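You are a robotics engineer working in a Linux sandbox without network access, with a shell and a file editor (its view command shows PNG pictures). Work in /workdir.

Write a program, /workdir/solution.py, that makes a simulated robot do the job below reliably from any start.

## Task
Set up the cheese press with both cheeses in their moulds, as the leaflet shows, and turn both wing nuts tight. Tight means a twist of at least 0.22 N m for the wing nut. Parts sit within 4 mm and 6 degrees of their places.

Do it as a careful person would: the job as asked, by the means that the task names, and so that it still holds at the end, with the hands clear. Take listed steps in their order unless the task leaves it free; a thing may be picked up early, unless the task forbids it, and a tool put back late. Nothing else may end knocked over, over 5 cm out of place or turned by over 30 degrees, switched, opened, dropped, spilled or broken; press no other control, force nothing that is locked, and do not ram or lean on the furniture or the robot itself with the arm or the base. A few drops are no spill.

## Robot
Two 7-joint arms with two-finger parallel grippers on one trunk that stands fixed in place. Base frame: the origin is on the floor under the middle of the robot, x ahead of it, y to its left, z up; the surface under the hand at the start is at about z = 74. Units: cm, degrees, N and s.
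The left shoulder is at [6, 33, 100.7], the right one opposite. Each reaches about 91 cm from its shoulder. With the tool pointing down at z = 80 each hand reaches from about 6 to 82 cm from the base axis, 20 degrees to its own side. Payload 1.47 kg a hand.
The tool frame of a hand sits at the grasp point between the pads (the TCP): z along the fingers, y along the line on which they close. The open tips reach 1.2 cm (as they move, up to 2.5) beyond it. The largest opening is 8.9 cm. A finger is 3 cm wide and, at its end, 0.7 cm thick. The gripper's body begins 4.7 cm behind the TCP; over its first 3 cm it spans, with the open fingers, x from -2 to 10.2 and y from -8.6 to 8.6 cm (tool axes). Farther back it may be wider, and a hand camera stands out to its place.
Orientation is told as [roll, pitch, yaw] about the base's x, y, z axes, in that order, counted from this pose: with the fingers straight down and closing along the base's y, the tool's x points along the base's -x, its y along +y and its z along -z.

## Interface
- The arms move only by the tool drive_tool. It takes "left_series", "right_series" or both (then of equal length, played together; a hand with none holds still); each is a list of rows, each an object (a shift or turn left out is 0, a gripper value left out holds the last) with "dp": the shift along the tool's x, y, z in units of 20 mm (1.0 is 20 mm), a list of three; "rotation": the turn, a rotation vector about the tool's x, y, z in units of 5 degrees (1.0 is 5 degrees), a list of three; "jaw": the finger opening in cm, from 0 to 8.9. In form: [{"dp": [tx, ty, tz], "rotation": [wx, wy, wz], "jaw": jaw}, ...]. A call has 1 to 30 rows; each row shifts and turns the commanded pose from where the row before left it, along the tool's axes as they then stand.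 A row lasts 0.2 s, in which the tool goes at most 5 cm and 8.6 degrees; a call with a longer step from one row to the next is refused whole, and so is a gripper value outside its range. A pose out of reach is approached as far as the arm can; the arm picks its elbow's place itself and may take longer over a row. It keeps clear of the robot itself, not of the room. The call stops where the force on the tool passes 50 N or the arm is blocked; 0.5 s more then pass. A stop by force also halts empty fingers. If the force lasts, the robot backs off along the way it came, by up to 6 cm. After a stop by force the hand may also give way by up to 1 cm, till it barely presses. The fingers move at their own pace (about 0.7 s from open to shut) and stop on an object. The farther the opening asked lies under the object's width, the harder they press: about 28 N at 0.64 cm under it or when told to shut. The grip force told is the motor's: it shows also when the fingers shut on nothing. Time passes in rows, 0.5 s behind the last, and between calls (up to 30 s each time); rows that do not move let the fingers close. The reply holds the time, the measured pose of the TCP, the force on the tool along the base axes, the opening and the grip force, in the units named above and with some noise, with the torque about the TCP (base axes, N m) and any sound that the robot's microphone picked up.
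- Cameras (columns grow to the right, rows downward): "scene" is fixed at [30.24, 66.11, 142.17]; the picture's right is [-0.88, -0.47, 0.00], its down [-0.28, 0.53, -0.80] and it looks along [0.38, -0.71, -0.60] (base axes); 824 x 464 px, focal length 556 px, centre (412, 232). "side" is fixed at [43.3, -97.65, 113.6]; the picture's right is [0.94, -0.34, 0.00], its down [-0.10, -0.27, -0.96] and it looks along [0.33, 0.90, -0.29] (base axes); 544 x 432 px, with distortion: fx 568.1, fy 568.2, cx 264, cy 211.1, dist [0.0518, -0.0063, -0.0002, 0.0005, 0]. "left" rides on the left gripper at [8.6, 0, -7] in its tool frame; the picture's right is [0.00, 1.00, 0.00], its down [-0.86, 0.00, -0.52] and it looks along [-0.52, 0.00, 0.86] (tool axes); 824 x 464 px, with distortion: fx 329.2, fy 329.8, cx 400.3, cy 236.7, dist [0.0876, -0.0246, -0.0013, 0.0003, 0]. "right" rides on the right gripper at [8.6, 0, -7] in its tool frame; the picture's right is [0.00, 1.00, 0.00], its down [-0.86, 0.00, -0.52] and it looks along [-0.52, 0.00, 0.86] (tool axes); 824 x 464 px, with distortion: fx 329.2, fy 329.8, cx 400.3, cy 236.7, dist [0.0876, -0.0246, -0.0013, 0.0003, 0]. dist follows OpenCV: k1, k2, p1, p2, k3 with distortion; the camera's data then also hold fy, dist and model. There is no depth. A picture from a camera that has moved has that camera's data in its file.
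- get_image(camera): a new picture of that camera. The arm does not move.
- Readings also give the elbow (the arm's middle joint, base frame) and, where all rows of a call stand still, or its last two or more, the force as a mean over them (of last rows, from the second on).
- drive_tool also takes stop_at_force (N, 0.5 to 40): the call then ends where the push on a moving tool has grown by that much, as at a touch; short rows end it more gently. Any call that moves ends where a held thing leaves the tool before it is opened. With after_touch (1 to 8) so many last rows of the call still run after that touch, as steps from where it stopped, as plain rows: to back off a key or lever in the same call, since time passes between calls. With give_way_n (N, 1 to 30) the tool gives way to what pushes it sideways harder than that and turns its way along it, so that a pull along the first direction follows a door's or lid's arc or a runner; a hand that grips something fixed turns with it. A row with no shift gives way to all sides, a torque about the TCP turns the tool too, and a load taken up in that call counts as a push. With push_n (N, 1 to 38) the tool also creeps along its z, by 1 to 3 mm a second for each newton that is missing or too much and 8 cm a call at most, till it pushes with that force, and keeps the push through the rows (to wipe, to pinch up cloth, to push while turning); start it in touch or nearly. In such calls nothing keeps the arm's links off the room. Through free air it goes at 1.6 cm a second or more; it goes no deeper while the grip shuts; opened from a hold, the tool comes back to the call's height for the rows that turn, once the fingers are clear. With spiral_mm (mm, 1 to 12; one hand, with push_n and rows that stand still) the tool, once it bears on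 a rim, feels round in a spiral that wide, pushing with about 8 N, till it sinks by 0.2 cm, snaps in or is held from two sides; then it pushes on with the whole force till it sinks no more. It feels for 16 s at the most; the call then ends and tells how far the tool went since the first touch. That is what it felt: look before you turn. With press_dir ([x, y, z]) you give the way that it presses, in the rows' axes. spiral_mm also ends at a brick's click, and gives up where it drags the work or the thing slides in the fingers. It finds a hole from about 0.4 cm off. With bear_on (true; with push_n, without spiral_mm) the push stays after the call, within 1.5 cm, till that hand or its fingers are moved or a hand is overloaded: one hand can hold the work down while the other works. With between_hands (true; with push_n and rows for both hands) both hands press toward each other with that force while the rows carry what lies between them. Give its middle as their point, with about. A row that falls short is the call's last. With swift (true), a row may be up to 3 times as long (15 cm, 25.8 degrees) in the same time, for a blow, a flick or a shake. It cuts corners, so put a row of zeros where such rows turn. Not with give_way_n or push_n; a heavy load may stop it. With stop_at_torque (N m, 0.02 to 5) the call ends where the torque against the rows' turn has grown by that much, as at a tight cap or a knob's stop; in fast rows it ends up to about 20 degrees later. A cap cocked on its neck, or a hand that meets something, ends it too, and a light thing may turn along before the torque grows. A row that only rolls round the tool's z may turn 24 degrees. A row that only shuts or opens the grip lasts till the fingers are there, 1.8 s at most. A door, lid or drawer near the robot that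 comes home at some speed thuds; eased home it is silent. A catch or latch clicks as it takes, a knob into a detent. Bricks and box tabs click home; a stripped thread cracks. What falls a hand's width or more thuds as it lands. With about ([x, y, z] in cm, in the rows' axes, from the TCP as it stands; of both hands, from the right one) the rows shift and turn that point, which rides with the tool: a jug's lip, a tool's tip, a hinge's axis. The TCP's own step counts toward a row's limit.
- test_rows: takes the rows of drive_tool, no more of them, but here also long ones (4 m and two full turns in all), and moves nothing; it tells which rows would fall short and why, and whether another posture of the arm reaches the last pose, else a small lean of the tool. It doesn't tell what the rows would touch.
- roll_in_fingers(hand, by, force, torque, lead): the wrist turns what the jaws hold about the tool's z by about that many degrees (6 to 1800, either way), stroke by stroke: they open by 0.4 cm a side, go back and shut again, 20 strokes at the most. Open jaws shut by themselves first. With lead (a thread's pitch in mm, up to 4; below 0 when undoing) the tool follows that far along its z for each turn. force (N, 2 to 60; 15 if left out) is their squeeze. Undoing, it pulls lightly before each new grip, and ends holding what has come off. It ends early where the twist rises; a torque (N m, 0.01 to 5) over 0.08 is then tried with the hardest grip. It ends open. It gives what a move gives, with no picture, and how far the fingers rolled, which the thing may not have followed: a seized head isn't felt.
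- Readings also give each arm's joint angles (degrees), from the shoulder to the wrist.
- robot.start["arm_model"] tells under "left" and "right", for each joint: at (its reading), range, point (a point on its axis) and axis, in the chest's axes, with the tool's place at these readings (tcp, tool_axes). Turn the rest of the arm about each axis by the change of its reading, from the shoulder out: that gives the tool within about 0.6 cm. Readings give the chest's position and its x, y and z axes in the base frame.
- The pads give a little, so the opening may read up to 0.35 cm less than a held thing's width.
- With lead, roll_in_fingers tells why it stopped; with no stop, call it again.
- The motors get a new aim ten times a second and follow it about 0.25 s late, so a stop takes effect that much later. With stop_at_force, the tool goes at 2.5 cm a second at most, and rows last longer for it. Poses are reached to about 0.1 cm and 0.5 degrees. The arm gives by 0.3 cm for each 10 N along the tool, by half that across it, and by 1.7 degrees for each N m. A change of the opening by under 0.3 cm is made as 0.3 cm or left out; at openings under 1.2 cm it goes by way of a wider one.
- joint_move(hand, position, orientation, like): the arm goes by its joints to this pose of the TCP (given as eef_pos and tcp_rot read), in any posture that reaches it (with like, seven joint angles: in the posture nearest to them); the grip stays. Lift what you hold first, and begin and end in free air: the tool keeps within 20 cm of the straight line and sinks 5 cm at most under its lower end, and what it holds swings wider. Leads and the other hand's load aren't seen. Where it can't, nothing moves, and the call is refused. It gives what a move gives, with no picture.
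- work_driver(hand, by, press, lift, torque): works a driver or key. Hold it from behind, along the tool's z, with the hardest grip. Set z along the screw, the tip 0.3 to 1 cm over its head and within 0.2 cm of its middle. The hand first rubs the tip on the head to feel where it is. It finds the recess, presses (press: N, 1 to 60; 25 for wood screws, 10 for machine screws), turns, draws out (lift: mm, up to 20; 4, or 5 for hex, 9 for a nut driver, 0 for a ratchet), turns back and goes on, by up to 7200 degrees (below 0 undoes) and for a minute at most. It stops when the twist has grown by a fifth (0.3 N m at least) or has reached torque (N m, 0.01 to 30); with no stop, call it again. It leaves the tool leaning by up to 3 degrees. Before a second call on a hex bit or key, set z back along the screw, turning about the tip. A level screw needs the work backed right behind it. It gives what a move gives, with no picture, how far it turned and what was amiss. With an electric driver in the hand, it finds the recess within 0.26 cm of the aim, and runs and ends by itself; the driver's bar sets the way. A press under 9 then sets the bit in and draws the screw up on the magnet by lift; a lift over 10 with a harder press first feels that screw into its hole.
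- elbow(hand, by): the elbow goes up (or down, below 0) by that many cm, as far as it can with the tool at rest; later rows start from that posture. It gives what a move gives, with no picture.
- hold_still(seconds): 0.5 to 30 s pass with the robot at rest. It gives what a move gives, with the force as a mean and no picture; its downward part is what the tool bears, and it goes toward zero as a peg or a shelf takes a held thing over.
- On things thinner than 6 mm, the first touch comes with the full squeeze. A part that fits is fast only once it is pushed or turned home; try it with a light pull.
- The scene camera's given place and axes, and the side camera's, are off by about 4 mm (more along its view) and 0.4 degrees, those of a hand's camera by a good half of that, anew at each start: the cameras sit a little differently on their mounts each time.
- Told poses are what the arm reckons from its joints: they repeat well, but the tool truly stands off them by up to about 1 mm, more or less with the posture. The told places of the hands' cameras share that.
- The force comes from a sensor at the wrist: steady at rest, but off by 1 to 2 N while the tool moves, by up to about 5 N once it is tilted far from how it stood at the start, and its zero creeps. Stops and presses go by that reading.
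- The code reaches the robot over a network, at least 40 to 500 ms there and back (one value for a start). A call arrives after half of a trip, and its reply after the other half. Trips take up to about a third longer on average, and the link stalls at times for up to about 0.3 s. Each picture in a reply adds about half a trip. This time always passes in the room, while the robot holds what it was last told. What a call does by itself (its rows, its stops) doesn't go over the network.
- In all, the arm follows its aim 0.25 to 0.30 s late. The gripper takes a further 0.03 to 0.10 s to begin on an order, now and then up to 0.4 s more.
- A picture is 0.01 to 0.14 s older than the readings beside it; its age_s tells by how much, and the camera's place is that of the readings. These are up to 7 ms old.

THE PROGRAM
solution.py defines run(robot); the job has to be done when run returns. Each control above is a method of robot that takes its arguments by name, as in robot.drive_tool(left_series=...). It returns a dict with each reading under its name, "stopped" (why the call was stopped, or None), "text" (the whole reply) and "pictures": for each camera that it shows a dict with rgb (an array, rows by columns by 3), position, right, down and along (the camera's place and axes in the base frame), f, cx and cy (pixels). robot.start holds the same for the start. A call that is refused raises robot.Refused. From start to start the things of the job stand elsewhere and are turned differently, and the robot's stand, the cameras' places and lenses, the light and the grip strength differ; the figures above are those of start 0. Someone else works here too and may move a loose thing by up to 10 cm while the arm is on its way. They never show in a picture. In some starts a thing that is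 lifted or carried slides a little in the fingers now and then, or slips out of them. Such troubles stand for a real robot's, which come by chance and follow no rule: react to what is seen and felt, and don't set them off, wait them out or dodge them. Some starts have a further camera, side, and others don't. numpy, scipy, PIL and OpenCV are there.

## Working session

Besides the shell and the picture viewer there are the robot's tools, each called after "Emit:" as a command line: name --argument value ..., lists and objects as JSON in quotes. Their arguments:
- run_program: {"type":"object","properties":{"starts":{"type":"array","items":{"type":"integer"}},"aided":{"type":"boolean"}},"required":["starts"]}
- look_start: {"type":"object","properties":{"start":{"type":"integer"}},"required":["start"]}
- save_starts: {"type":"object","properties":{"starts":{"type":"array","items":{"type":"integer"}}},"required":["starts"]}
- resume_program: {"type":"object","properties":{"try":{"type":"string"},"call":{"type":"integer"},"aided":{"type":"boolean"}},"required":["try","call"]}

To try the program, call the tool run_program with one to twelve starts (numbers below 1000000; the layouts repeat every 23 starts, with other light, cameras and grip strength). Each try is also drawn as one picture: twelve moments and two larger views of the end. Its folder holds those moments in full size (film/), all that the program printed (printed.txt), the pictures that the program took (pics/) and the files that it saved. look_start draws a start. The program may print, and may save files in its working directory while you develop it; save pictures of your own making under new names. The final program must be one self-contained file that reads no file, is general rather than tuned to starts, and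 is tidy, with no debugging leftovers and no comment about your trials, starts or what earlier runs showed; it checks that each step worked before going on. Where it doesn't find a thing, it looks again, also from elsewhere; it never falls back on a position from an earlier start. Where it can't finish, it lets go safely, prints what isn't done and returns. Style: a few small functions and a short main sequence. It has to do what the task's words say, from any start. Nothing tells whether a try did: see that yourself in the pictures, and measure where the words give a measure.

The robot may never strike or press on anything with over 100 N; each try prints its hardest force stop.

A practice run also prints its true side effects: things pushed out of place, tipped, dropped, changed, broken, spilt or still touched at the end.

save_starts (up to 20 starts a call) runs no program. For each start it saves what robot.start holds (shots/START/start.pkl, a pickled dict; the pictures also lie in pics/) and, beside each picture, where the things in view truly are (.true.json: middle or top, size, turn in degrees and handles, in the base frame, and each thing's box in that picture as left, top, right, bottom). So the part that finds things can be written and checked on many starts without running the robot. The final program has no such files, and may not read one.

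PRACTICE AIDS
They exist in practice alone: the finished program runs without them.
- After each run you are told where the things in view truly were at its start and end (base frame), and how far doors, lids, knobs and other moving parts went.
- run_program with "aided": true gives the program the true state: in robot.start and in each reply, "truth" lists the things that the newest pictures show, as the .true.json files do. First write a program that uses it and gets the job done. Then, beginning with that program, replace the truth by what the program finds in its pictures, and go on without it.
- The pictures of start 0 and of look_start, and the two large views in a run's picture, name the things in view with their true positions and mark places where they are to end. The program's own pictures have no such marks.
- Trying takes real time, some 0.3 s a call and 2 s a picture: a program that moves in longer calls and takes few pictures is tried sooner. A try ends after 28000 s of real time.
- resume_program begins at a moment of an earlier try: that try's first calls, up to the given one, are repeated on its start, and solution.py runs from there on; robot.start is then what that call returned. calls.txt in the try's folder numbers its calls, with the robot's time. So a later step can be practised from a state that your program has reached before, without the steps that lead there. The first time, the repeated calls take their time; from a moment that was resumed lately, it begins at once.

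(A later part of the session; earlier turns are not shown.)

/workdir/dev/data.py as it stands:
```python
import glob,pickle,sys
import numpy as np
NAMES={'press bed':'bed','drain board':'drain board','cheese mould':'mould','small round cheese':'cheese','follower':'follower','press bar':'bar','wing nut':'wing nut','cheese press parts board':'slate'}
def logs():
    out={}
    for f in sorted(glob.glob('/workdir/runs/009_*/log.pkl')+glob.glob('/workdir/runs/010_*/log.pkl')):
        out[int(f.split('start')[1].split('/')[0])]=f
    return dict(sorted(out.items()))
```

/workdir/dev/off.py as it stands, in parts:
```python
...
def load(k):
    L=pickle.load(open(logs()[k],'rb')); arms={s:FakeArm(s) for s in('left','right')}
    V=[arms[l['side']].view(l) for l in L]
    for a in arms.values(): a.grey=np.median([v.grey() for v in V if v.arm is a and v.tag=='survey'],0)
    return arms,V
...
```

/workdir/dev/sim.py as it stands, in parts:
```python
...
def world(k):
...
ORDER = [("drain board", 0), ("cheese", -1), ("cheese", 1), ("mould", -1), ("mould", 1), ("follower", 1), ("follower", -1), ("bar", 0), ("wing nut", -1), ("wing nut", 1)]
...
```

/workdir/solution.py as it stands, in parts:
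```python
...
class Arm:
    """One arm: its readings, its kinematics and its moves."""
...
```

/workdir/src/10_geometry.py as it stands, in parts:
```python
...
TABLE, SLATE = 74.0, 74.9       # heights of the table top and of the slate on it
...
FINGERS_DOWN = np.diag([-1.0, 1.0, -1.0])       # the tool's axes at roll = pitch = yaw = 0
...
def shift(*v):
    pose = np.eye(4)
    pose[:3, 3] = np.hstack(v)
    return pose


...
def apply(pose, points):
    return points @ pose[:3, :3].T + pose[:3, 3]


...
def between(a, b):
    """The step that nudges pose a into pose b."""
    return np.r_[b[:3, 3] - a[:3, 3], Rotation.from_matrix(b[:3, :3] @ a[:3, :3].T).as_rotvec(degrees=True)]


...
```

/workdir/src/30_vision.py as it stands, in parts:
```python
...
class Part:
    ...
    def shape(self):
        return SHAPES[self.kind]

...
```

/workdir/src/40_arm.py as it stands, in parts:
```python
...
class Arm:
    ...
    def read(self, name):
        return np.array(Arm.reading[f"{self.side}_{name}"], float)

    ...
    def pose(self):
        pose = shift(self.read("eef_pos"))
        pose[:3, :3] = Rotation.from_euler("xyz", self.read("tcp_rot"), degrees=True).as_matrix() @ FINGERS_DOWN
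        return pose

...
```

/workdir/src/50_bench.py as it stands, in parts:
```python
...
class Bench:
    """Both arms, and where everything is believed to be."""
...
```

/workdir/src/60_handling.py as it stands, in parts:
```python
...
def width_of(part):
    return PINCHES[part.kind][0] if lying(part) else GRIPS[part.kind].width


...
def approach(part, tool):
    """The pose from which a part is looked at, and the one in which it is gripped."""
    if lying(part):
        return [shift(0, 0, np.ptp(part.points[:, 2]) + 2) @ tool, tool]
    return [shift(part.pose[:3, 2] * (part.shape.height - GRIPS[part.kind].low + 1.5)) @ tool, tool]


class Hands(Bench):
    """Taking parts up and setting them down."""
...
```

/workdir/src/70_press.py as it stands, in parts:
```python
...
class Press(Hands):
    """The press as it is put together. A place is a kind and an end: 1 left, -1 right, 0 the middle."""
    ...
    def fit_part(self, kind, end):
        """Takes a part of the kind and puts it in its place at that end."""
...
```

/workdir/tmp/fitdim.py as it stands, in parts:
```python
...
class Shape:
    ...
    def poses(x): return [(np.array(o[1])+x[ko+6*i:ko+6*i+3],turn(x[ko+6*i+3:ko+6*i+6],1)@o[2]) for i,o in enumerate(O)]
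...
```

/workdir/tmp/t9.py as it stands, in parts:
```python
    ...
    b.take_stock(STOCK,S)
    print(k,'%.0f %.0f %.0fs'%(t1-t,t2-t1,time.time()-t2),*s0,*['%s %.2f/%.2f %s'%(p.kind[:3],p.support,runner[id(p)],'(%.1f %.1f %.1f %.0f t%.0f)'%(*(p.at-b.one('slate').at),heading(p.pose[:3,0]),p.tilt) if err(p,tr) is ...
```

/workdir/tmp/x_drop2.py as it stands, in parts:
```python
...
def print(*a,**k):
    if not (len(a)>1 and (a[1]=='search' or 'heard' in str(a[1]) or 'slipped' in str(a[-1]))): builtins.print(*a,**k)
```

```bash
cd /workdir; cat src/30_vision.py
```

```text
# ---------------------------------------------------------------- seeing

# Colours, from the logs of red / green, green / blue and brightness, all relative to the slate.
COLOURS = {
    "slate": lambda r, y, v: (abs(r) < 0.08) & (abs(y) < 0.1) & (abs(v) < 0.5),
    "cheese": lambda r, y, v: (y > 0.1) & (y > 2.2 * r) & (y < 0.42) & (v > 0.25),
    "mould": lambda r, y, v: (r < 0.09) & (y < 0.11) & (v > 0.25),
    "follower": lambda r, y, v: (r > 0.16) & (r > y - 0.03) & (v < 0.2),
    **dict.fromkeys(["bar", "drain board"], lambda r, y, v: (r > -0.02) & (y > r.clip(0.1)) & (y < 0.46) & (v > -0.3)),
    **dict.fromkeys(["bed", "wing nut"], lambda r, y, v: (y > 0.62) & (y > 2.5 * r) & (v > -0.9)),
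}
DIRECTIONS = 8


@dataclass(eq=False)
class Part:
    kind: str
    pose: np.ndarray
    support: float = 0.0        # the share of its edges that the last fit found

    @property
    def shape(self):
        return SHAPES[self.kind]

    @property
    def at(self):
        return self.pose[:3, 3]

    @property
    def points(self):
        return apply(self.pose, self.shape.points)

    @property
    def middle(self):
        return self.points.mean(0)

    @property
    def tilt(self):
        return angle(self.pose[:3, 2], Z)


class View:
    """An undistorted picture of a hand's camera."""

    def __init__(self, arm):
        picture = arm.robot.get_image(camera=arm.side)["pictures"][arm.side]
        self.arm, self.tool = arm, arm.pose
        self.fingers = Shape([block(*(b - a)[:2] / 2, a[2], b[2], *(a + b)[:2] / 2)
                              for a, b in np.array(hand_boxes(arm.gap)[:8])])
        self.told = shift(picture["position"])
        self.told[:3, :3] = np.transpose([picture[name] for name in ("right", "down", "along")])
        self.lens = np.array([[picture["f"], 0, picture["cx"]], [0, picture.get("fy", picture["f"]), picture["cy"]],
                              [0, 0, 1]])
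        self.size = picture["rgb"].shape[1::-1]
        maps = cv2.initUndistortRectifyMap(self.lens, np.array(picture.get("dist", np.zeros(5))), None, self.lens,
                                           self.size, cv2.CV_32FC1)
        self.valid = cv2.remap(np.pad(np.ones(np.subtract(self.size[::-1], 12), np.uint8), 6), *maps, cv2.INTER_NEAREST)
        rgb = cv2.remap(picture["rgb"], *maps, cv2.INTER_CUBIC, borderMode=cv2.BORDER_REPLICATE)
        rgb = cv2.GaussianBlur(rgb.astype(np.float32), (0, 0), 0.7)
        self.rgb, self.lab = rgb.round().astype(np.uint8), cv2.cvtColor(rgb / 255, cv2.COLOR_RGB2Lab)
        self.cache = {}

    @property
    def pose(self):
        return self.told @ self.arm.mount

    @property
    def eye(self):
        return self.pose[:3, 3]

    def project(self, points):
        scaled = apply(inv(self.pose), points) @ self.lens.T
        return scaled[:, :2] / np.maximum(scaled[:, 2:], 1e-3)

    def normals(self, points, tangents):
        return unit(self.project(points + 0.01 * tangents) - self.project(points) + 1e-9)[:, ::-1] * [1, -1]

    def grey(self):
        """The middle colour of the greyish pixels, most of which are slate."""
        pixels = self.rgb[::4, ::4].reshape(-1, 3) + 1.0
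        return np.median(pixels[(pixels.max(1) < 1.35 * pixels.min(1)) & (abs(pixels.mean(1) - 130) < 70)], 0)

    def coloured(self, kind):
        """For each pixel, how far off the nearest one of the kind's colour is."""
        r, g, b = np.log((self.rgb + 1.0) / self.arm.grey).transpose(2, 0, 1)
        mask = cv2.medianBlur(COLOURS[kind](r - g, g - b, g).astype(np.uint8), 3)
        if kind == "wing nut":      # its flat wings may mirror the light
            mask |= (cv2.distanceTransform(1 - mask, cv2.DIST_L2, 3) < 40) & (self.rgb[..., :2].min(2) > 245)
        return cv2.distanceTransform(1 - mask, cv2.DIST_L2, 3)

    def grooved(self, point):
        """Whether thin dark lines cross a small level patch round the point."""
        patch = sample(self.lab, self.project(grid(0.1, 0.95, 0.95, 0) + point).reshape(19, 19, 2))[..., 0]
        return np.percentile(cv2.morphologyEx(patch, cv2.MORPH_BLACKHAT, np.ones((7, 7))), 90) > 8

    def edges(self, kind):
        """A map of nearness to the kind's colour and, stacked, a map of the edges beside it for each direction.
        Both run from 0 to 255."""
        if kind not in self.cache:
            far = self.coloured(kind)
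            du, dv = (cv2.Sobel(self.lab, cv2.CV_32F, i, 1 - i, scale=1 / 8) for i in (1, 0))
            cos, sin = (du * du - dv * dv).sum(2), 2 * (du * dv).sum(2)
            gain = np.clip(np.hypot(cos, sin) ** 0.5 / 2.5 - 0.2, 0, 1) * np.clip(2 - far / 3, 0, 1) * self.valid
            double = np.arctan2(sin, cos)
            stack = [cv2.GaussianBlur(gain * np.maximum(np.cos(double - a), 0) ** 2, (0, 0), 1.5)
                     for a in np.arange(DIRECTIONS, dtype=np.float32) * 2 * np.pi / DIRECTIONS]
            self.cache = {kind: (np.uint8(255 - far.clip(0, 255)), np.uint8(255 * np.vstack(stack) + 0.5))}
        return self.cache[kind]

    def in_sight(self, points, part, others):
        """Which of the part's points are in the picture and not behind the fingers or the other parts."""
        clear = sample(self.valid, self.project(points)[None], cv2.INTER_NEAREST)[0] > 0
        screens = [(p.pose, p.shape, -0.02) for p in others if p is not part and p.kind != "slate"]
        for pose, shape, grow in screens + [(self.tool, self.fingers, 0.08)]:
            clear &= ~shape.hides(apply(inv(pose), self.eye), apply(inv(pose), points), grow)
        return clear

    def tint(self, part, others):
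        """The share of the part that is in sight and has its colour."""
        inner = [solid.middle + k * (solid.edges[:, 0] - solid.middle)[np.arange(40) * len(solid.edges) // 40]
                 for solid in part.shape.solids for k in (0.4, 0.8)]
        points = apply(part.pose, np.vstack(inner))
        nearness = sample(self.edges(part.kind)[0], self.project(points)[None], cv2.INTER_NEAREST)[0]
        return np.mean((nearness >= 254) & self.in_sight(points, part, others))

    def trace(self, part, others, width):
        """Looks for the part's edges within about width pixels. Gives points, normals, misses and weights.
        Close by, where a pixel is finer than the shapes are true, coarser pixels are counted."""
        index = part.shape.seen_from(apply(inv(part.pose), self.eye))
        points = apply(part.pose, part.shape.points[index])
        clear = self.in_sight(points, part, others)
        index, points = index[clear], points[clear]
        if len(index) < 8:
            return np.zeros((0, 3)), np.zeros((0, 2)), np.zeros(0), np.zeros(0)
        normals = self.normals(points, part.shape.tangents[index] @ part.pose[:3, :3].T)
        coarse = max(1, 26 / np.median(norm(points - self.eye, axis=1)))
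        width *= coarse
        steps = np.arange(-3 * width - 2, 3 * width + 2.01, 0.5)
        line = self.project(points)[:, None] + normals[:, None] * steps[:, None]
        profile = np.mean([sample(self.lab, line + k * normals[:, None, ::-1] * [1, -1], cv2.INTER_CUBIC)
                           for k in (-1.5, 0, 1.5)], 0)
        strength = np.where(part.shape.dark[index, None],
                            np.maximum(profile[:, :-8, 0] + profile[:, 8:, 0] - 2 * profile[:, 4:-4, 0], 0) / 2,
                            norm(profile[:, 5:-3] - profile[:, 3:-5], axis=2))
        before, here, after, steps = strength[:, :-2], strength[:, 1:-1], strength[:, 2:], steps[5:-5]
        merit = (here > before) * (here >= after) * np.minimum(here, 6) * np.exp(-0.5 * (steps / width) ** 2)
        best = np.arange(len(index)), merit.argmax(1)
        fine = 0.25 * (before - after)[best] / np.minimum((before - 2 * here + after)[best], -1e-6)
        weights = np.clip((here[best] - 0.7) / 3, 0, 1) * (merit[best] > 0)
        return points, normals / coarse, (steps[best[1]] + fine.clip(-1, 1)) / coarse, weights


def sample(image, pixels, method=cv2.INTER_LINEAR):
    return cv2.remap(image, pixels.astype(np.float32), None, method)


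def match(kind, views, poses, offsets):
    """How well each pose, shifted by each offset, fits the edges: the mean of its two best views.
    No view holds the whole slate, so for it all views count."""
    shape, scores = SHAPES[kind], np.zeros((len(views), len(poses), len(offsets)), np.uint8)
    for view, score in zip(views, scores):
        nearness, stack = view.edges(kind)
        middles = apply(poses[0], shape.points.mean(0)) + offsets
        ranges = norm(middles - view.eye, axis=1)
        reach = np.ptp(shape.points, axis=0).max() * 0.4 * view.lens[0, 0] / ranges
        near = sample(nearness, view.project(middles)[None], cv2.INTER_NEAREST)[0] > np.maximum(255 - reach, 0)
        near = np.flatnonzero(near | (kind == "slate"))
        if not len(near):
            continue
        camera = view.lens @ inv(view.pose)[:3]
        moved = (offsets[near] @ camera[:, :3].T).astype(np.float32).T[:, :, None]
        for pose, row in zip(poses, score):
            typical = shift(offsets[ranges.argmin()]) @ pose
            index = shape.seen_from(apply(inv(typical), view.eye))
            index = index[np.linspace(0, len(index) - 1, 70).astype(int)]
            normals = view.normals(apply(typical, shape.points[index]), shape.tangents[index] @ pose[:3, :3].T)
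            layer = np.round(heading(normals.T) / 180 * DIRECTIONS) % DIRECTIONS * view.size[1]
            u, v, w = moved + apply(camera, apply(pose, shape.points[index])).astype(np.float32).T[:, None]
            u, v = u / w.clip(0.1), np.clip(v / w.clip(0.1), 0, view.size[1] - 1) + layer.astype(np.float32)
            row[near] = cv2.remap(stack, u, v, cv2.INTER_NEAREST).mean(1)
    scores.sort(0)
    return scores[0 if kind == "slate" else -2:].mean(0, np.float32)


def fit(parts, views, others=(), widths=(3, 2, 1.2, 1, 1), arms=(), resting=()):
    """Moves the parts, and the camera mounts of the arms given, till their edges meet those in the views.
    The resting ones keep their tilt and nearly their height."""
    loose = list(parts) + list(arms)
    first = [part.pose for part in parts]
    at_rest, free = [1, 1, 25 * len(views), 1e3, 1e3, 0.15], [1, 1, 1, 0.15, 0.15, 0.15]
    trust = np.diag(np.ravel([at_rest if part in resting else free for part in parts] + [[2] * 6] * len(arms))) ** 2
    for width in widths:
        slopes, misses, weights = [], [], []
        for i, part in enumerate(parts):
            traces = [(view, *view.trace(part, others, width)) for view in views]
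            found = np.concatenate([weight * (abs(miss) < 1) for _, _, _, miss, weight in traces])
            part.support = found.sum() / (len(found) + 10)
            for view, points, normals, miss, weight in traces:
                pull = np.stack([((view.project(points + 1e-3 * a) - view.project(points)) * normals).sum(1)
                                 for a in (X, Y, Z)], 1) * 1e3
                slope = np.zeros((len(points), len(loose), 6))
                slope[:, i] = np.c_[pull, np.radians(np.cross(points - part.at, pull))]
                if view.arm in arms:
                    axes, spin = view.pose[:3, :3], np.radians(np.cross(points - view.eye, pull))
                    slope[:, loose.index(view.arm)] = -np.c_[pull @ axes, spin @ axes]
                slopes.append(slope.reshape(-1, 6 * len(loose)))
                misses.append(miss)
                weights.append(weight ** 2)
        slope, miss, weight = map(np.concatenate, (slopes, misses, weights))
        back = np.concatenate([between(p.pose, pose) for p, pose in zip(parts, first)]
                              + [between(arm.mount, np.eye(4)) for arm in arms])
        step = np.zeros(len(back))
        for _ in range(5):
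            weighted = slope.T * weight / (1 + ((slope @ step - miss) / (0.5 * width)) ** 2)
            step = np.linalg.solve(weighted @ slope + trust, weighted @ miss + trust @ back)
        for part, change in zip(parts, step.reshape(-1, 6)):
            part.pose = nudge(part.pose, change)
        for arm, change in zip(arms, step.reshape(-1, 6)[len(parts):]):
            arm.mount = arm.mount @ nudge(np.eye(4), change)


def grid(step, *reach):
    axes = [np.arange(-int(r / step), int(r / step) + 1) * step for r in reach]
    return np.stack(np.meshgrid(*axes), -1).reshape(-1, 3)


def best_fit(kind, views, poses, offsets, others, tries=4):
    """Fits the part from the best few matches and gives the fit that finds most of its edges."""
    scores, found = match(kind, views, poses, offsets), []
    for _ in range(tries):
        i, j = np.unravel_index(scores.argmax(), scores.shape)
        scores[i, norm(offsets - offsets[j], axis=1) < 0.5] = 0
        found.append(Part(kind, shift(offsets[j]) @ poses[i]))
        fit(found[-1:], views, others)
    return max(found, key=lambda part: part.support)
```

```bash
cd /workdir; cat tmp/p3.py; echo ------; cat dev/sim.py; echo ------; cat dev/tail.py; echo -----; cat tmp/x_drop2.py; cat dev/lg.sh
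```

```text
exec(open('/workdir/dev/sim.py').read())
STEPS = [("drain board", 0), ("cheese", -1), ("cheese", 1), ("mould", -1), ("mould", 1), ("follower", 1),("follower", -1), ("bar", 0),("wing nut",-1),("wing nut",1)]
# a make-believe robot: poses are simply reached
def go(arm,pose):
    Arm.reading=dict(Arm.reading); Arm.reading[arm.side+'_eef_pos']=pose[:3,3]; Arm.reading[arm.side+'_tcp_rot']=Rotation.from_matrix(pose[:3,:3]@FINGERS_DOWN).as_euler('xyz',degrees=True)
    if arm.load: arm.load.pose=arm.pose@arm.hold
def line(arm,goal,*a,**k): go(arm,goal); return False
Arm.line=line; Arm.swing=line
def jaws(arm,o): Arm.reading=dict(Arm.reading); Arm.reading[arm.side+'_finger_gap']=o
Arm.jaws=jaws
row=[]
def take(s,arm,part,tf):
    t=tf(part); go(arm,t); jaws(arm,width_of(part)); arm.load,arm.hold=part,inv(t)@part.pose; row.append('%s:%s'%(arm.side[0],'pinch%.0f'%heading([-arm.hold[2,2],arm.hold[0,2]]) if lying(part) else '%d/%d'%(angle(t[:3,2],-Z)+.5,arm.twist(t))))
Hands.take=take; Hands.look_closely=lambda *a:True
Arm.feel=lambda arm,goal,f=3:go(arm,shift(0,0,.2)@goal)
def insert(s,arm,end,az): arm.load.pose=s.seat(arm.load.kind,end); arm.load=None; row.append('|')
Press.insert=insert; Press.start_thread=Press.check_seated=lambda *a:None
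_r=Hands.release; Hands.release=lambda s,arm,by:arm.load and (row.append('@%d,%d,tw%d'%(*arm.load.at[:2],arm.twist(arm.pose))),_r(s,arm,by))
_s=Hands.shove; Hands.shove=lambda s,p:(row.append('shove'),_s(s,p))
for k in map(int,sys.argv[1:]):
    p=world(k); row.clear(); t=time.time()
    if k==0:
        Bench.view_over=lambda s,arm,pt,az,lean=30,distance=40:[arm.hover(aim(pt,az,lean,distance)) is not None]
        print([p.overview(a) for a in (0,-6,6)],[p.views_around(np.array([x,y,75.])) for x,y in ((40,0),(40,30),(60,0),(80,30),(33,-20))])
    try:
        for kind,end in STEPS: p.fit_part(kind,end)
    except Trouble as e: row.append('FAIL '+str(e))
    print(k,'%.0fs'%(time.time()-t),' '.join(row).replace(' | ','|'),flush=True)
------
exec(open('/workdir/dev/off.py').read())
import re
class FakeRobot: pass
def layouts():
    out={};N={'cheese mould':'mould','cheese press parts b':'slate','drain board':'drain board','follower':'follower','press bar':'bar','press bed':'bed','small round cheese':'cheese','wing nut':'wing nut'}
    for l in open('/workdir/tmp/lay.txt'):
        if not l.startswith(' '): k=int(l.split()[0]); out[k]=[]; continue
        m=re.match(r'\s+(.*?) \[(.*?)\] \[(.*?)\] (\S+) (\S+)',l)
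        if not m or m[1] not in N: continue
        out[k].append((N[m[1]],np.array(eval(m[2])),float(m[4]),float(m[5])))
    out[15].append(('slate',np.array([65.5,-9.5,74.4]),-90,0)); out[19].append(('slate',np.array([64.4,5.3,74.4]),-91,0))
    return out
LAY=layouts()
def world(k):
    r=FakeRobot(); r.start=pickle.load(open(f'/workdir/shots/{k}/start.pkl','rb')); p=Press(r)
    for kind,c,yaw,tilt in LAY[k]:
        if kind in('slate','bed'): yaw%=180
        if kind=='wing nut': pose=shift(c)@turn(Z,yaw)@turn(X,tilt)@shift(0,0,-1.2)
        elif kind=='slate': pose=shift(c[0],c[1],74)@turn(Z,yaw)
        else: pose=shift(c[0],c[1],74.9)@turn(Z,yaw)
        p.parts.append(Part(kind,pose,1))
    p.parts.append(Part('leaflet',p.one('slate').pose))
    return p
def restore(path):
    st=pickle.load(open(path,'rb')); r=FakeRobot(); r.start=dict(pickle.load(open('/workdir/shots/0/start.pkl','rb')),arm_model=st['model']); p=Press(r)
    p.parts=[Part(*x) for x in st['parts']]; p.seated={k:p.parts[i] for k,i in st['seated'].items()}
    for x,(m,g) in zip(p.arms,st['arms']): x.mount,x.grey=m,g
    return p
def rooms(p,points,without=()):
    out={'table':points[:,2].min()-TABLE}
    for part in p.parts:
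        if part not in without:
            local=apply(inv(part.pose),points); r=min(s.distance(local) for s in part.shape.solids)
            if r<1.5: out[part.kind+'%.0f'%part.at[1]]=round(r,2)
    return out
import json
def run_views(run,first=0):
    """views of a dev run, with calibrated mounts"""
    d=f'/workdir/runs/{run}/'; ck=sorted(glob.glob(d+'ck*.pkl')); st=pickle.load(open(ck[0],'rb'))
    arms={s:FakeArm(s) for s in('left','right')}
    for s,(m,g) in zip(arms,st['arms']): arms[s].mount,arms[s].grey=m,g
    recs=pickle.load(open(d+'views.pkl','rb'))
    files=sorted(f for f in glob.glob(d+'pics/*.png') if not os.path.basename(f).startswith('000_'))[-len(recs):]
    for r,f in zip(recs,files):
        if r['n']<first: continue
        j=json.load(open(f[:-3]+'json')); pic=dict(j,rgb=cv2.imread(f)[:,:,::-1].copy())
        v=arms[r['side']].view(dict(r,pic=pic,tag='')); v.n=r['n']; yield v
import os
def true_parts(v):
    out=[]
    for t in v.rec['truth']:
        kind=NAMES.get(t['name'])
        if kind and kind!='slate' and t['tilt']==0: out.append(Part(kind,shift(np.array(t['centre'])-Z*MID[kind]-Z*0.05*(kind=='bed')*-1)@turn(Z,t['yaw'])))
    return out
def view_at(run,n):
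    d=f'/workdir/runs/{run}/'; recs=pickle.load(open(d+'views.pkl','rb')); cks=sorted(glob.glob(d+'ck*.pkl')); st=pickle.load(open(cks[0],'rb'))
    files=sorted((f for f in glob.glob(d+'pics/*.png') if not os.path.basename(f).startswith('000_')),key=lambda f:int(os.path.basename(f).split('_')[0]))[-len(recs):]
    r,f=[(r,f) for r,f in zip(recs,files) if r['n']==n][0]; a=FakeArm(r['side']); a.mount,a.grey=st['arms'][r['side']=='right']
    v=a.view(dict(r,pic=dict(json.load(open(f[:-3]+'json')),rgb=cv2.imread(f)[:,:,::-1].copy()),tag='')); v.n=n
    return v,restore([c for c in cks if int(c[-8:-4])<n][-1])
CAM=shift(8.6,0,-7); CAM[:3,:3]=np.transpose([[0,1,0],unit(np.array([-.86,0,-.52])),unit(np.array([-.52,0,.86]))])
class Raw:
    """views of a run that kept no log: surveyed offline"""
    def __init__(s,run,fresh=False):
        s.d=f'/workdir/runs/{run}/pics/'; s.files={int(os.path.basename(f).split('_')[0]):f for f in glob.glob(s.d+'*.png') if not os.path.basename(f).startswith('000_')}
        s.arms={a:FakeArm(a) for a in('left','right')}; ns=sorted(s.files); s.ns=ns
        b=s.b=world(0); real=b.arms; b.seated={}; c=f'/workdir/tmp/raw_{run}.pkl'
        s.S=[s.view(n) for n in ns[:8]]
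        if fresh or not os.path.exists(c):
            it=iter([[s.view(n)] for n in ns[8:12]]); b.arms=list(s.arms.values())
            b.overview=lambda a:list(s.S); b.view_over=lambda *a:next(it,[]); b.search=lambda p:print('SEARCH',p.kind,p.support)
            for a in b.arms: a.bearing=lambda p:0
            b.survey(); pickle.dump(([(p.kind,p.pose,p.support) for p in b.parts],[(a.mount,a.grey) for a in b.arms]),open(c,'wb')); del b.search; b.arms=real
        P,A=pickle.load(open(c,'rb')); b.parts=[Part(*p) for p in P]
        for a,(m,g) in zip(s.arms.values(),A): a.mount,a.grey=m,g
    def view(s,n,gap=8.9):
        f=s.files[n]; j=json.load(open(f[:-3]+'json')); T=shift(j['position']); T[:3,:3]=np.transpose([j[k] for k in('right','down','along')])
        v=s.arms[f.split('_')[-1][:-4]].view(dict(pic=dict(j,rgb=cv2.imread(f)[:,:,::-1].copy()),tool=T@inv(CAM),gap=gap,tag='',truth=[])); v.n=n; return v
    def build(s,upto):
        b=s.b
        for kind,end in ORDER[:upto]:
            p=b.loose(kind)[0] if kind!='wing nut' else max(b.loose(kind),key=lambda q:q.at[1]*end)
            p.pose=b.seat(kind,end); b.seated[kind,end]=p
ORDER = [("drain board", 0), ("cheese", -1), ("cheese", 1), ("mould", -1), ("mould", 1), ("follower", 1), ("follower", -1), ("bar", 0), ("wing nut", -1), ("wing nut", 1)]
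def sh(p): return '%s %s y%.0f t%.0f s%.2f'%(p.kind,p.middle,heading(p.pose[:3,0]),p.tilt,p.support)
------


# ================================================================ development tail
import pickle, time, base64, traceback
np.set_printoptions(suppress=True, linewidth=200, precision=2)
NAMES={'press bed':'bed','drain board':'drain board','cheese mould':'mould','small round cheese':'cheese','follower':'follower','press bar':'bar','wing nut':'wing nut','cheese press parts board':'slate'}
MID={'bed':7.55,'drain board':1.9,'mould':2.8,'cheese':1.8,'follower':2.4,'bar':.8,'wing nut':1.2,'slate':.45}
LOG=open('log.txt','w'); DEPTH=[0]; VIEWS=[]
def log(*a): print('%4d %5.0f'%(Proxy.n,Arm.reading.get('time',0)),'  '*DEPTH[0],*a,file=LOG,flush=True)
def err(part):
    T=[t for t in Proxy.truth if NAMES.get(t['name'])==part.kind]
    if not T: return ''
    c=apply(part.pose,Z*MID[part.kind]); t=min(T,key=lambda t:norm(c-t['centre']))
    dy=(heading(part.pose[:3,0])-t['yaw']+90)%180-90 if part.kind not in ROUND else 0
    return 'err %s yaw %.1f tilt %.0f'%(c-t['centre'],dy,t['tilt'])
def show(p): return '%s %s y%.1f t%.1f s%.2f %s'%(p.kind,p.at,heading(p.pose[:3,0]),p.tilt,p.support,err(p))
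class Proxy:
    n=0; truth=[]
    def __init__(s,r): s.r=r; s.Refused=r.Refused; s.start=r.start
    def __getattr__(s,name):
        def f(**k):
            Proxy.n+=1
            try: o=getattr(s.r,name)(**k)
            except s.r.Refused as e: log('REFUSED',name,k if name=='joint_move' else '',e); raise
            Proxy.truth=o.get('truth',Proxy.truth)
            for l in o.get('text','').split('\n'):
                if 'heard' in l: log(l); print(Proxy.n,l)
            if name!='get_image' and (o['stopped'] or VERBOSE or 'spiral_mm' in k):
                h=k.get('hand') or ('left' if 'left_series' in k else 'right')
                log('.',name[:5],h[0],{a:b for a,b in k.items() if a.startswith(('stop','push','spir','give'))},o[h+'_eef_pos'],'gap',o[h+'_finger_gap'],o[h+'_grasp_force'],'F',o[h+'_contact_force'],'T',o[h+'_ft_torque'],(o['stopped'] or '')[:75],o['text'][:200].split('\n')[0] if 'spiral_mm' in k else '')
            return o
        return f
def wrap(cls,name,after=None,before=None):
    inner=getattr(cls,name)
    def f(s,*a,**k):
        if before: before(s,*a,**k); DEPTH[0]+=1
        try: r=inner(s,*a,**k)
        except Trouble as e:
            if not getattr(e,'told',0): log('TROUBLE in',name,e); print(Proxy.n,'trouble',name,e); e.told=1
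            raise
        finally:
            if before: DEPTH[0]-=1
        if after: after(s,r,*a,**k)
        return r
    setattr(cls,name,f)
def overlay(v,parts,name):
    im=cv2.resize(v.rgb[:,:,::-1].copy(),None,fx=1.5,fy=1.5,interpolation=cv2.INTER_CUBIC)
    for p in parts:
        if p.kind in('slate','leaflet'): continue
        P,n,m,w=v.trace(p,parts,1)
        for (a,b),mm,ww in zip((v.project(P)+.5)*1.5-.5,m,w): cv2.circle(im,(int(round(a)),int(round(b))),1,(0,255,0) if abs(mm)<1 and ww>.3 else (0,0,255),-1)
    cv2.imwrite(name,im,[cv2.IMWRITE_JPEG_QUALITY,80])
INCAND=[0]
def after_refit(s,r,part,views,*a,**k):
    if INCAND[0]: return
    log('refit',show(part))
    if len(views)==1: overlay(views[0],s.parts,'v%04d.jpg'%views[0].n)
def after_view(s,r,arm): s.n=Proxy.n; VIEWS.append(dict(n=s.n,side=arm.side,tool=s.tool,gap=arm.gap,truth=Proxy.truth))
wrap(View,'__init__',after_view)
wrap(Bench,'refit',after_refit)
def cand_before(s,*a,**k): INCAND[0]=1
def cand_after(s,r,*a,**k): INCAND[0]=0; log('candidate',show(r))
wrap(Bench,'best_candidate',cand_after,cand_before)
wrap(Bench,'search',None,lambda s,p:(log('search',p.kind),print(Proxy.n,'search',p.kind)))
wrap(Press,'plan',lambda s,r,*a,**k:log('plan',r and (r[0].side,r[1].at,r[2:])))
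wrap(Arm,'feel',lambda s,r,*a,**k:log('feel left %.2f'%r,s.load and show(s.load)))
def checkpoint(s,*a,**k):
    log('==',*a)
    state=dict(parts=s.parts,seated=s.seated,arms=[(x.mount,x.grey) for x in s.arms],model=s.arms[0].robot.start['arm_model'],n=Proxy.n)
    state['parts']=[(p.kind,p.pose,p.support) for p in s.parts]; state['seated']={k:s.parts.index(p) for k,p in s.seated.items()}
    pickle.dump(state,open('ck%04d.pkl'%Proxy.n,'wb'))
wrap(Press,'fit_part',None,checkpoint); wrap(Press,'tighten',None,checkpoint)
_fit=Press.fit_part
Press.fit_part=lambda s,k,e:None if (k,e) in s.seated else _fit(s,k,e)
def tn(): return [(t['centre'][2],t['yaw']) for t in Proxy.truth if t['name']=='wing nut' and t['centre'][2]>85]+[(t['centre'],t['tilt']) for t in Proxy.truth if t['name']=='press bar']
wrap(Press,'stroke',lambda s,r,arm,nut:log('stroke',arm.side[0],'z %.2f yaw %.0f'%(nut.at[2]+1.2,heading(nut.pose[:3,0])),r,tn()))
wrap(Press,'turn_down',lambda s,r,*a:log('turned',r),lambda s,*a:log('turn_down',*a))
wrap(Bench,'examine',lambda s,r,part,v:r or (log('examine failed'),overlay(v,s.parts,'v%04d.jpg'%v.n)))
wrap(Arm,'roll',lambda s,r,d,*a,**k:(r or 0<d<45) and log('roll %.0f'%d,'tw %.0f'%s.twist(s.pose),'T',s.read('ft_torque'),'F',s.read('contact_force'),s.gap,r))
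for name in [n for n in ('take','insert','release','check_seated','inspect','shove','set_down','start_thread','recover','look_again') if hasattr(Press,n)]:
    wrap(Press,name,None,(lambda n:lambda s,*a,**k:log(n))(name))
final_run=run
def run(robot):
    t0=time.time(); robot=Proxy(robot)
    if RESUME:
        state=pickle.loads(base64.b64decode(RESUME)); robot.start=dict(robot.start,arm_model=state['model']); Proxy.n=state['n']
        def survey(s):
            s.parts=[Part(*p) for p in state['parts']]; s.seated={k:s.parts[i] for k,i in state['seated'].items()}
            for x,(m,g) in zip(s.arms,state['arms']): x.mount,x.grey=m,g
        Bench.survey=survey
    try: (EXPERIMENT if 'EXPERIMENT' in globals() else final_run)(robot)
    except Exception: print(traceback.format_exc()[-500:]); log(traceback.format_exc())
    pickle.dump(VIEWS,open('views.pkl','wb'))
    print('calls',Proxy.n,'sim',Arm.reading['time'],'real %.0f'%(time.time()-t0))
-----

# ---- practice only: let parts fall at random moments, to see how the recovery copes
import random
RNG=random.Random(); DROP={'at':None,'done':set()}
_take=Hands.take; _swing=Arm.swing; _line=Arm.line
def _drop(arm):
    DROP['at']=None; log('FORCED DROP',arm.load.kind,arm.load.at); 
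    load,arm.load=arm.load,None
    arm.play([{"jaw":min(arm.gap+2.5,8.9)},STILL]); arm.load=load; arm.play([{"jaw":0.0}])
def take(s,arm,part,tool_for):
    DROP['at']=None; _take(s,arm,part,tool_for)
    key=id(part); n=DROP.setdefault(key,0)
    if n<{'wing nut':3,'bar':0,'drain board':0}.get(part.kind,1) and RNG.random()<(0.7 if part.kind=='wing nut' else 0.25):
        DROP[key]+=1; DROP['at']=RNG.choice([0,1,1])
def swing(s,goal,joints=None,splits=3):
    if s.load and DROP['at'] is not None and splits==3:
        if DROP['at']<=0:
            half=nudge(s.pose,between(s.pose,goal)*RNG.random()**1.5*0.7*[1,1,1,0,0,0])
            if s.posture(half) is not None: _swing(s,half)
            _drop(s)
        else: DROP['at']-=1
    return _swing(s,goal,joints,splits)
def line(s,goal,*a,**k):
    if s.load and DROP['at'] is not None:
        if DROP['at']<=0:
            _line(s,nudge(s.pose,between(s.pose,goal)*RNG.random()*0.8),*a,**k); _drop(s)
        else: DROP['at']-=1
    return _line(s,goal,*a,**k)
Hands.take=take; Arm.swing=swing; Arm.line=line
Press.tighten=lambda s:print('built')
_pt=Press.take
def ptake(s,arm,part,tool_for):
    log('take'); return take(s,arm,part,tool_for)
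Press.take=ptake

_persist=persist
persist=lambda step,recover,attempts=14:_persist(step,recover,attempts)
import builtins
def print(*a,**k):
    if not (len(a)>1 and (a[1]=='search' or 'heard' in str(a[1]) or 'slipped' in str(a[-1]))): builtins.print(*a,**k)
#!/bin/bash
# lg.sh run from to
awk -v a=${2:-0} -v b=${3:-99999} '$1>=a && $1<=b' /workdir/runs/$1/log.txt | grep -v " \. joint" | grep -v "take$\|insert$\|release$\|check_seated$" | grep -v "the force on the tool changed" | sed -e 's/  */ /g' | cut -c1-170
```

```bash
cd /workdir; cat dev/off.py | head -40; cat > tmp/p4.py <<'EOF'
exec(open('/workdir/dev/sim.py').read())
STEPS = ORDER
def go(arm,pose):
    Arm.reading=dict(Arm.reading); Arm.reading[arm.side+'_eef_pos']=pose[:3,3]; Arm.reading[arm.side+'_tcp_rot']=Rotation.from_matrix(pose[:3,:3]@FINGERS_DOWN).as_euler('xyz',degrees=True)
    if arm.load: arm.load.pose=arm.pose@arm.hold
def line(arm,goal,*a,**k): go(arm,goal); return False
Arm.line=line; Arm.swing=line
MX=[0,0]
def follow(arm,poses,**k):
    st=np.array([norm(between(a,b).reshape(2,3),axis=1) for a,b in pairwise(poses)]).max(0)
    MX[0]=max(MX[0],st[0]);MX[1]=max(MX[1],st[1]); go(arm,poses[-1]); return False
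Arm.follow=follow
def jaws(arm,o): Arm.reading=dict(Arm.reading); Arm.reading[arm.side+'_finger_gap']=o
Arm.jaws=jaws
row=[]
def take(s,arm,part,tf):
    t=tf(part); go(arm,t); jaws(arm,width_of(part)); above=approach(part,t)[0]; row.append('%s%s'%(part.kind[0],arm.side[0].upper())); arm.load,arm.hold=part,inv(t)@part.pose; go(arm,above)
Hands.take=take; Hands.look_closely=lambda *a:True
Arm.feel=lambda arm,goal,f=3:go(arm,shift(0,0,.2)@goal)
_lw=Bench.low_way
def lw(s,arm,goal):
    t=time.time(); p=_lw(s,arm,goal); t=time.time()-t
    if p is None: row.append('NONE(%.1fs)'%t)
    else:
        lows=[apply(q@arm.hold,arm.load.shape.points)[:,2].min()-SLATE for q in p]
        ln=sum(norm(between(a,b)[:3]) for a,b in pairwise(p))
        row.append('h%.0f/%.0f,n%d%s'%(min(lows),max(lows),len(p),',%.1fs'%t if t>1.5 else ''))
    return p
Bench.low_way=lw
Press.compare=lambda *a:None
def lower(s,arm,home): go(arm,home); return True
Press.lower=lower; Press.start_thread=Press.check_seated=lambda *a:None
_r=Hands.release; Hands.release=lambda s,arm,by:(_r(s,arm,by),row.append('|'))
_s=Hands.shove; Hands.shove=lambda s,p:(row.append('shove'),_s(s,p))
for k in map(int,sys.argv[1:]):
    p=world(k); row.clear(); t=time.time()
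    try:
        for kind,end in STEPS: p.fit_part(kind,end)
    except Trouble as e: row.append('FAIL '+str(e))
    print(k,'%.0fs'%(time.time()-t),'%.1f %.1f'%tuple(MX),' '.join(row).replace(' | ','|'),flush=True)
EOF
export OMP_NUM_THREADS=1; (timeout 560 python3 tmp/p4.py 0 2 4 6 8 10 > tmp/o1.txt 2>&1 &) ; timeout 560 python3 tmp/p4.py 1 3 5 7 9 11 > tmp/o2.txt 2>&1; sleep 10; cat tmp/o1.txt tmp/o2.txt
```

```text
import sys,time,pickle; sys.path[:0]=['/workdir/dev']
from data import *
import glob
for f in sorted(glob.glob('/workdir/src/[1-8]*.py')): exec(compile(open(f).read(),f,'exec'))
np.set_printoptions(suppress=True,linewidth=200,precision=2)
class FakeArm:
    def __init__(s,side): s.side=side; s.mount=np.eye(4); s.robot=s; s.load=None
    def get_image(s,camera): return {'pictures':{camera:s.rec['pic']}}
    def view(s,rec):
        s.rec=rec; s.pose=rec['tool']; s.gap=rec['gap']; v=View(s); v.rec=rec; v.tag=rec['tag']; return v
def load(k):
    L=pickle.load(open(logs()[k],'rb')); arms={s:FakeArm(s) for s in('left','right')}
    V=[arms[l['side']].view(l) for l in L]
    for a in arms.values(): a.grey=np.median([v.grey() for v in V if v.arm is a and v.tag=='survey'],0)
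    return arms,V
MID={'bed':7.55,'drain board':1.9,'mould':2.8,'cheese':1.8,'follower':2.4,'bar':.8,'wing nut':1.2,'slate':.45}
def err(part,truth):
    T=[t for t in truth if NAMES.get(t['name'])==part.kind]
    if not T: return None
    c=apply(part.pose,Z*MID[part.kind]); t=min(T,key=lambda t:norm(c-t['centre']))
    dy=(heading(part.pose[:3,0])-t['yaw']+90)%180-90 if part.kind not in('cheese','mould','follower') else 0
    return np.r_[c-t['centre'],dy,part.tilt-t['tilt']]
def draw(v,parts,scale=1):
    im=cv2.resize(v.rgb[:,:,::-1].clip(0,255).astype(np.uint8),None,fx=scale,fy=scale,interpolation=cv2.INTER_CUBIC)
    for p in parts:
        P,n,m,w=v.trace(p,parts,1)
        for (a,b),mm,ww in zip((v.project(P)+.5)*scale-.5,m,w): cv2.circle(im,(int(round(a)),int(round(b))),1 if scale>1.5 else 0,(0,255,0) if abs(mm)<1 and ww>.3 else (0,0,255),-1)
    return im
0 41s 1.7 4.9 dR h9/9,n18|cL h10/10,n31|cL h7/8,n14|mL h13/13,n18|mL h7/11,n27|fR h7/13,n18|fR h13/13,n15|bR NONE(0.8s)|wR h7/7,n23|wR h7/19,n14|shove wL NONE(5.8s)|wL h7/19,n15 |
2 43s 2.3 5.0 dR h9/9,n12|cL h10/10,n19|cL h7/8,n20|mL h7/11,n28|mL h13/13,n16|fR h7/13,n18|fR h13/13,n15|bR NONE(0.4s)|wR h13/13,n32,2.0s|wR h7/19,n14|wR h7/7,n14|wL NONE(3.5s)|wL h7/19,n14 |
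4 39s 2.3 5.0 dR h9/9,n23|cL h7/8,n19|cL h7/8,n24|mL h10/11,n16|mL h7/11,n24|fR h7/13,n18|fR h13/13,n16|bR h13/22,n31|shove wR h7/7,n28|wR h7/19,n17|wL NONE(6.2s)|wL h7/19,n15 |
6 39s 2.3 5.0 dR h9/9,n17|cL h7/8,n19|cL h7/8,n22|mL h7/11,n17|mL h13/13,n23|fR h7/13,n19|fR h13/13,n15|bR h10/22,n27|wL h7/7,n23|wR h7/19,n15|wL NONE(5.7s)|wL h7/19,n15 |
8 35s 2.3 5.0 dL h9/9,n20|cL h10/10,n18|cL h7/8,n23|mL h7/11,n27|mL h13/13,n17|fR h7/13,n18|fR h13/13,n15|bR h13/22,n30|wR NONE(4.7s)|wR h7/19,n14|wL h7/7,n32|wL h7/19,n21 |
10 38s 2.3 5.0 dL h9/9,n22|cL h7/8,n19|cL h7/8,n22|mL h10/11,n17|mL h13/13,n28|fR h7/13,n18|fR h13/13,n15|bR h10/22,n29|wR NONE(6.0s)|wR h7/19,n14|shove wR h7/7,n20|wL h7/19,n17 |
1 38s 2.3 4.1 dR h9/9,n13|cL h10/10,n30|cL h7/8,n13|mL h13/13,n17|mL h13/13,n26|fR h7/13,n18|fR h13/13,n15|bR h10/22,n30|shove wL NONE(4.2s)|wR h7/7,n18|wR h7/19,n16|wL h7/7,n28|wL h7/19,n21 |
3 35s 2.3 5.0 dR h9/9,n25|cL h10/10,n25|cL h7/8,n11|mL h7/11,n18|mL h13/13,n26|fR h7/13,n18|fR h13/13,n16|bR h10/22,n30|wR h7/7,n24|wR h7/19,n16|wR h7/7,n30|wL h7/19,n15 |
5 43s 2.3 5.0 dL h9/9,n19|cL h10/10,n25|cL h7/8,n12|mL h13/13,n16|mL h13/13,n23|fR h7/13,n18|fR h13/13,n15|bR h10/22,n36|wR h7/7,n32|wR h7/19,n15|wL NONE(3.9s)|wL h7/19,n21 |
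7 44s 2.3 5.0 dR h9/9,n27|cL h10/10,n26|cL h7/8,n14|mL h7/11,n17|mL h13/13,n25|fR h7/13,n18|fR h13/13,n15|bR h10/22,n25|shove wR NONE(3.7s)|wR h7/19,n17|wL NONE(5.9s)|wL h7/19,n15 |
9 34s 2.4 5.0 dR h9/9,n11|cL h7/8,n29|cL h7/8,n13|mL h13/13,n15|mL h7/11,n23|fR h7/13,n18|fR h13/13,n15|bR h10/22,n29|wR h7/7,n35|wR h7/19,n17|shove wR h7/7,n18|wL h7/19,n15 |
11 39s 2.4 5.0 dR h9/9,n11|cL h10/10,n29|cL h10/10,n13|mL h7/11,n18|mL h13/13,n24|fR h7/13,n19|fR h13/13,n16|bR h10/22,n29|wR h7/7,n35|wR h7/19,n17|wR NONE(4.4s)|wL h7/19,n17 |
```

```bash
cd /workdir; for r in 024 027 028 031; do for d in runs/${r}_*; do grep -h "TROUBLE" $d/log.txt | sed -e 's/  */ /g' | sed "s|^|$(basename $d) |" | cut -c1-140; done; done; grep -l "search bed" runs/*/log.txt
```

```text
024_start16  184 382 TROUBLE in take the bar is not where it was
024_start20  122 282 TROUBLE in take the fingers did not close on the mould as they should
024_start20  204 454 TROUBLE in insert the bar slipped out of the fingers
024_start22  55 156 TROUBLE in take the cheese lies otherwise than it seemed
024_start24  55 148 TROUBLE in take the cheese is not where it was
024_start35  36 99 TROUBLE in take the drain board slipped out of the fingers
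024_start35  316 654 TROUBLE in take the wing nut slipped out of the fingers
024_start37  163 362 TROUBLE in take the follower is not where it was
024_start6  55 138 TROUBLE in take the cheese is not where it was
024_start6  88 203 TROUBLE in take the cheese lies otherwise than it seemed
024_start6  121 266 TROUBLE in insert the mould slipped out of the fingers
024_start6  132 287 TROUBLE in take the mould lies otherwise than it seemed
024_start6  154 344 TROUBLE in check_seated the mould does not sit in its place
024_start6  284 599 TROUBLE in take the bar slipped out of the fingers
024_start6  382 784 TROUBLE in take the fingers did not close on the wing nut as they should
024_start6  435 881 TROUBLE in set_down the wing nut slipped out of the fingers
027_start100  198 462 TROUBLE in check_seated the bar does not sit in its place
027_start101  81 198 TROUBLE in take the fingers did not close on the cheese as they should
027_start102  218 448 TROUBLE in set_down the wing nut slipped out of the fingers
027_start102  251 516 TROUBLE in feel the wing nut slipped in the fingers
027_start103  189 422 TROUBLE in insert the bar slipped out of the fingers
027_start103  255 558 TROUBLE in insert the wing nut slipped out of the fingers
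027_start103  305 655 TROUBLE in set_down the wing nut slipped out of the fingers
027_start104  96 265 TROUBLE in insert the cheese does not go into its place
027_start104  99 274 TROUBLE in set_down the cheese slipped out of the fingers
027_start104  183 458 TROUBLE in take the follower slipped out of the fingers
027_start106  55 143 TROUBLE in take the cheese is not where it was
027_start106  72 180 TROUBLE in insert the cheese slipped out of the fingers
027_start106  203 438 TROUBLE in feel the follower slipped out of the fingers
027_start106  251 528 TROUBLE in check_seated the bar does not sit in its place
027_start108  144 351 TROUBLE in insert the mould does not go into its place
027_start108  208 496 TROUBLE in take the follower is not where it was
027_start108  220 519 TROUBLE in take the follower lies otherwise than it seemed
027_start108  299 674 TROUBLE in set_down the wing nut slipped out of the fingers
027_start108  350 774 TROUBLE in set_down the wing nut slipped out of the fingers
027_start109  55 150 TROUBLE in take the cheese is not where it was
027_start109  88 213 TROUBLE in take the cheese lies otherwise than it seemed
027_start109  257 550 TROUBLE in feel the wing nut slipped in the fingers
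027_start109  258 554 TROUBLE in set_down the wing nut slipped in the fingers
028_start110  140 320 TROUBLE in take the follower is not where it was
028_start110  234 503 TROUBLE in feel the wing nut slipped in the fingers
028_start110  318 665 TROUBLE in set_down the wing nut slipped in the fingers
028_start110  319 668 TROUBLE in set_down the wing nut slipped out of the fingers
028_start114  55 149 TROUBLE in take the cheese lies otherwise than it seemed
028_start115  224 482 TROUBLE in feel the wing nut slipped in the fingers
028_start115  303 646 TROUBLE in feel the wing nut slipped in the fingers
028_start121  55 142 TROUBLE in take the cheese lies otherwise than it seemed
028_start121  61 157 TROUBLE in take the cheese lies otherwise than it seemed
028_start121  131 294 TROUBLE in take the mould is not where it was
028_start127  101 252 TROUBLE in take the mould lies otherwise than it seemed
028_start127  249 583 TROUBLE in feel the wing nut slipped in the fingers
028_start127  329 775 TROUBLE in feel the wing nut slipped in the fingers
028_start127  330 779 TROUBLE in set_down the wing nut slipped in the fingers
031_start211  97 232 TROUBLE in take the mould is not where it was
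031_start212  216 483 TROUBLE in set_down the wing nut slipped in the fingers
031_start212  217 486 TROUBLE in set_down the wing nut slipped out of the fingers
031_start212  327 707 TROUBLE in take the wing nut is not where it was
031_start214  97 244 TROUBLE in take the mould is not where it was
031_start216  60 158 TROUBLE in insert the cheese slipped out of the fingers
031_start216  77 196 TROUBLE in insert the cheese slipped out of the fingers
031_start216  272 619 TROUBLE in take the wing nut slipped out of the fingers
031_start217  53 155 TROUBLE in take the cheese is not where it was
031_start220  100 259 TROUBLE in insert the mould slipped out of the fingers
031_start221  125 319 TROUBLE in insert the mould slipped out of the fingers
031_start221  202 538 TROUBLE in insert the mould does not go into its place
031_start221  340 873 TROUBLE in take the wing nut slipped out of the fingers
031_start221  406 1015 TROUBLE in take the wing nut slipped out of the fingers
runs/021_start18/log.txt
runs/025_start37/log.txt
runs/026_start37/log.txt
runs/027_start108/log.txt
runs/031_start221/log.txt
```

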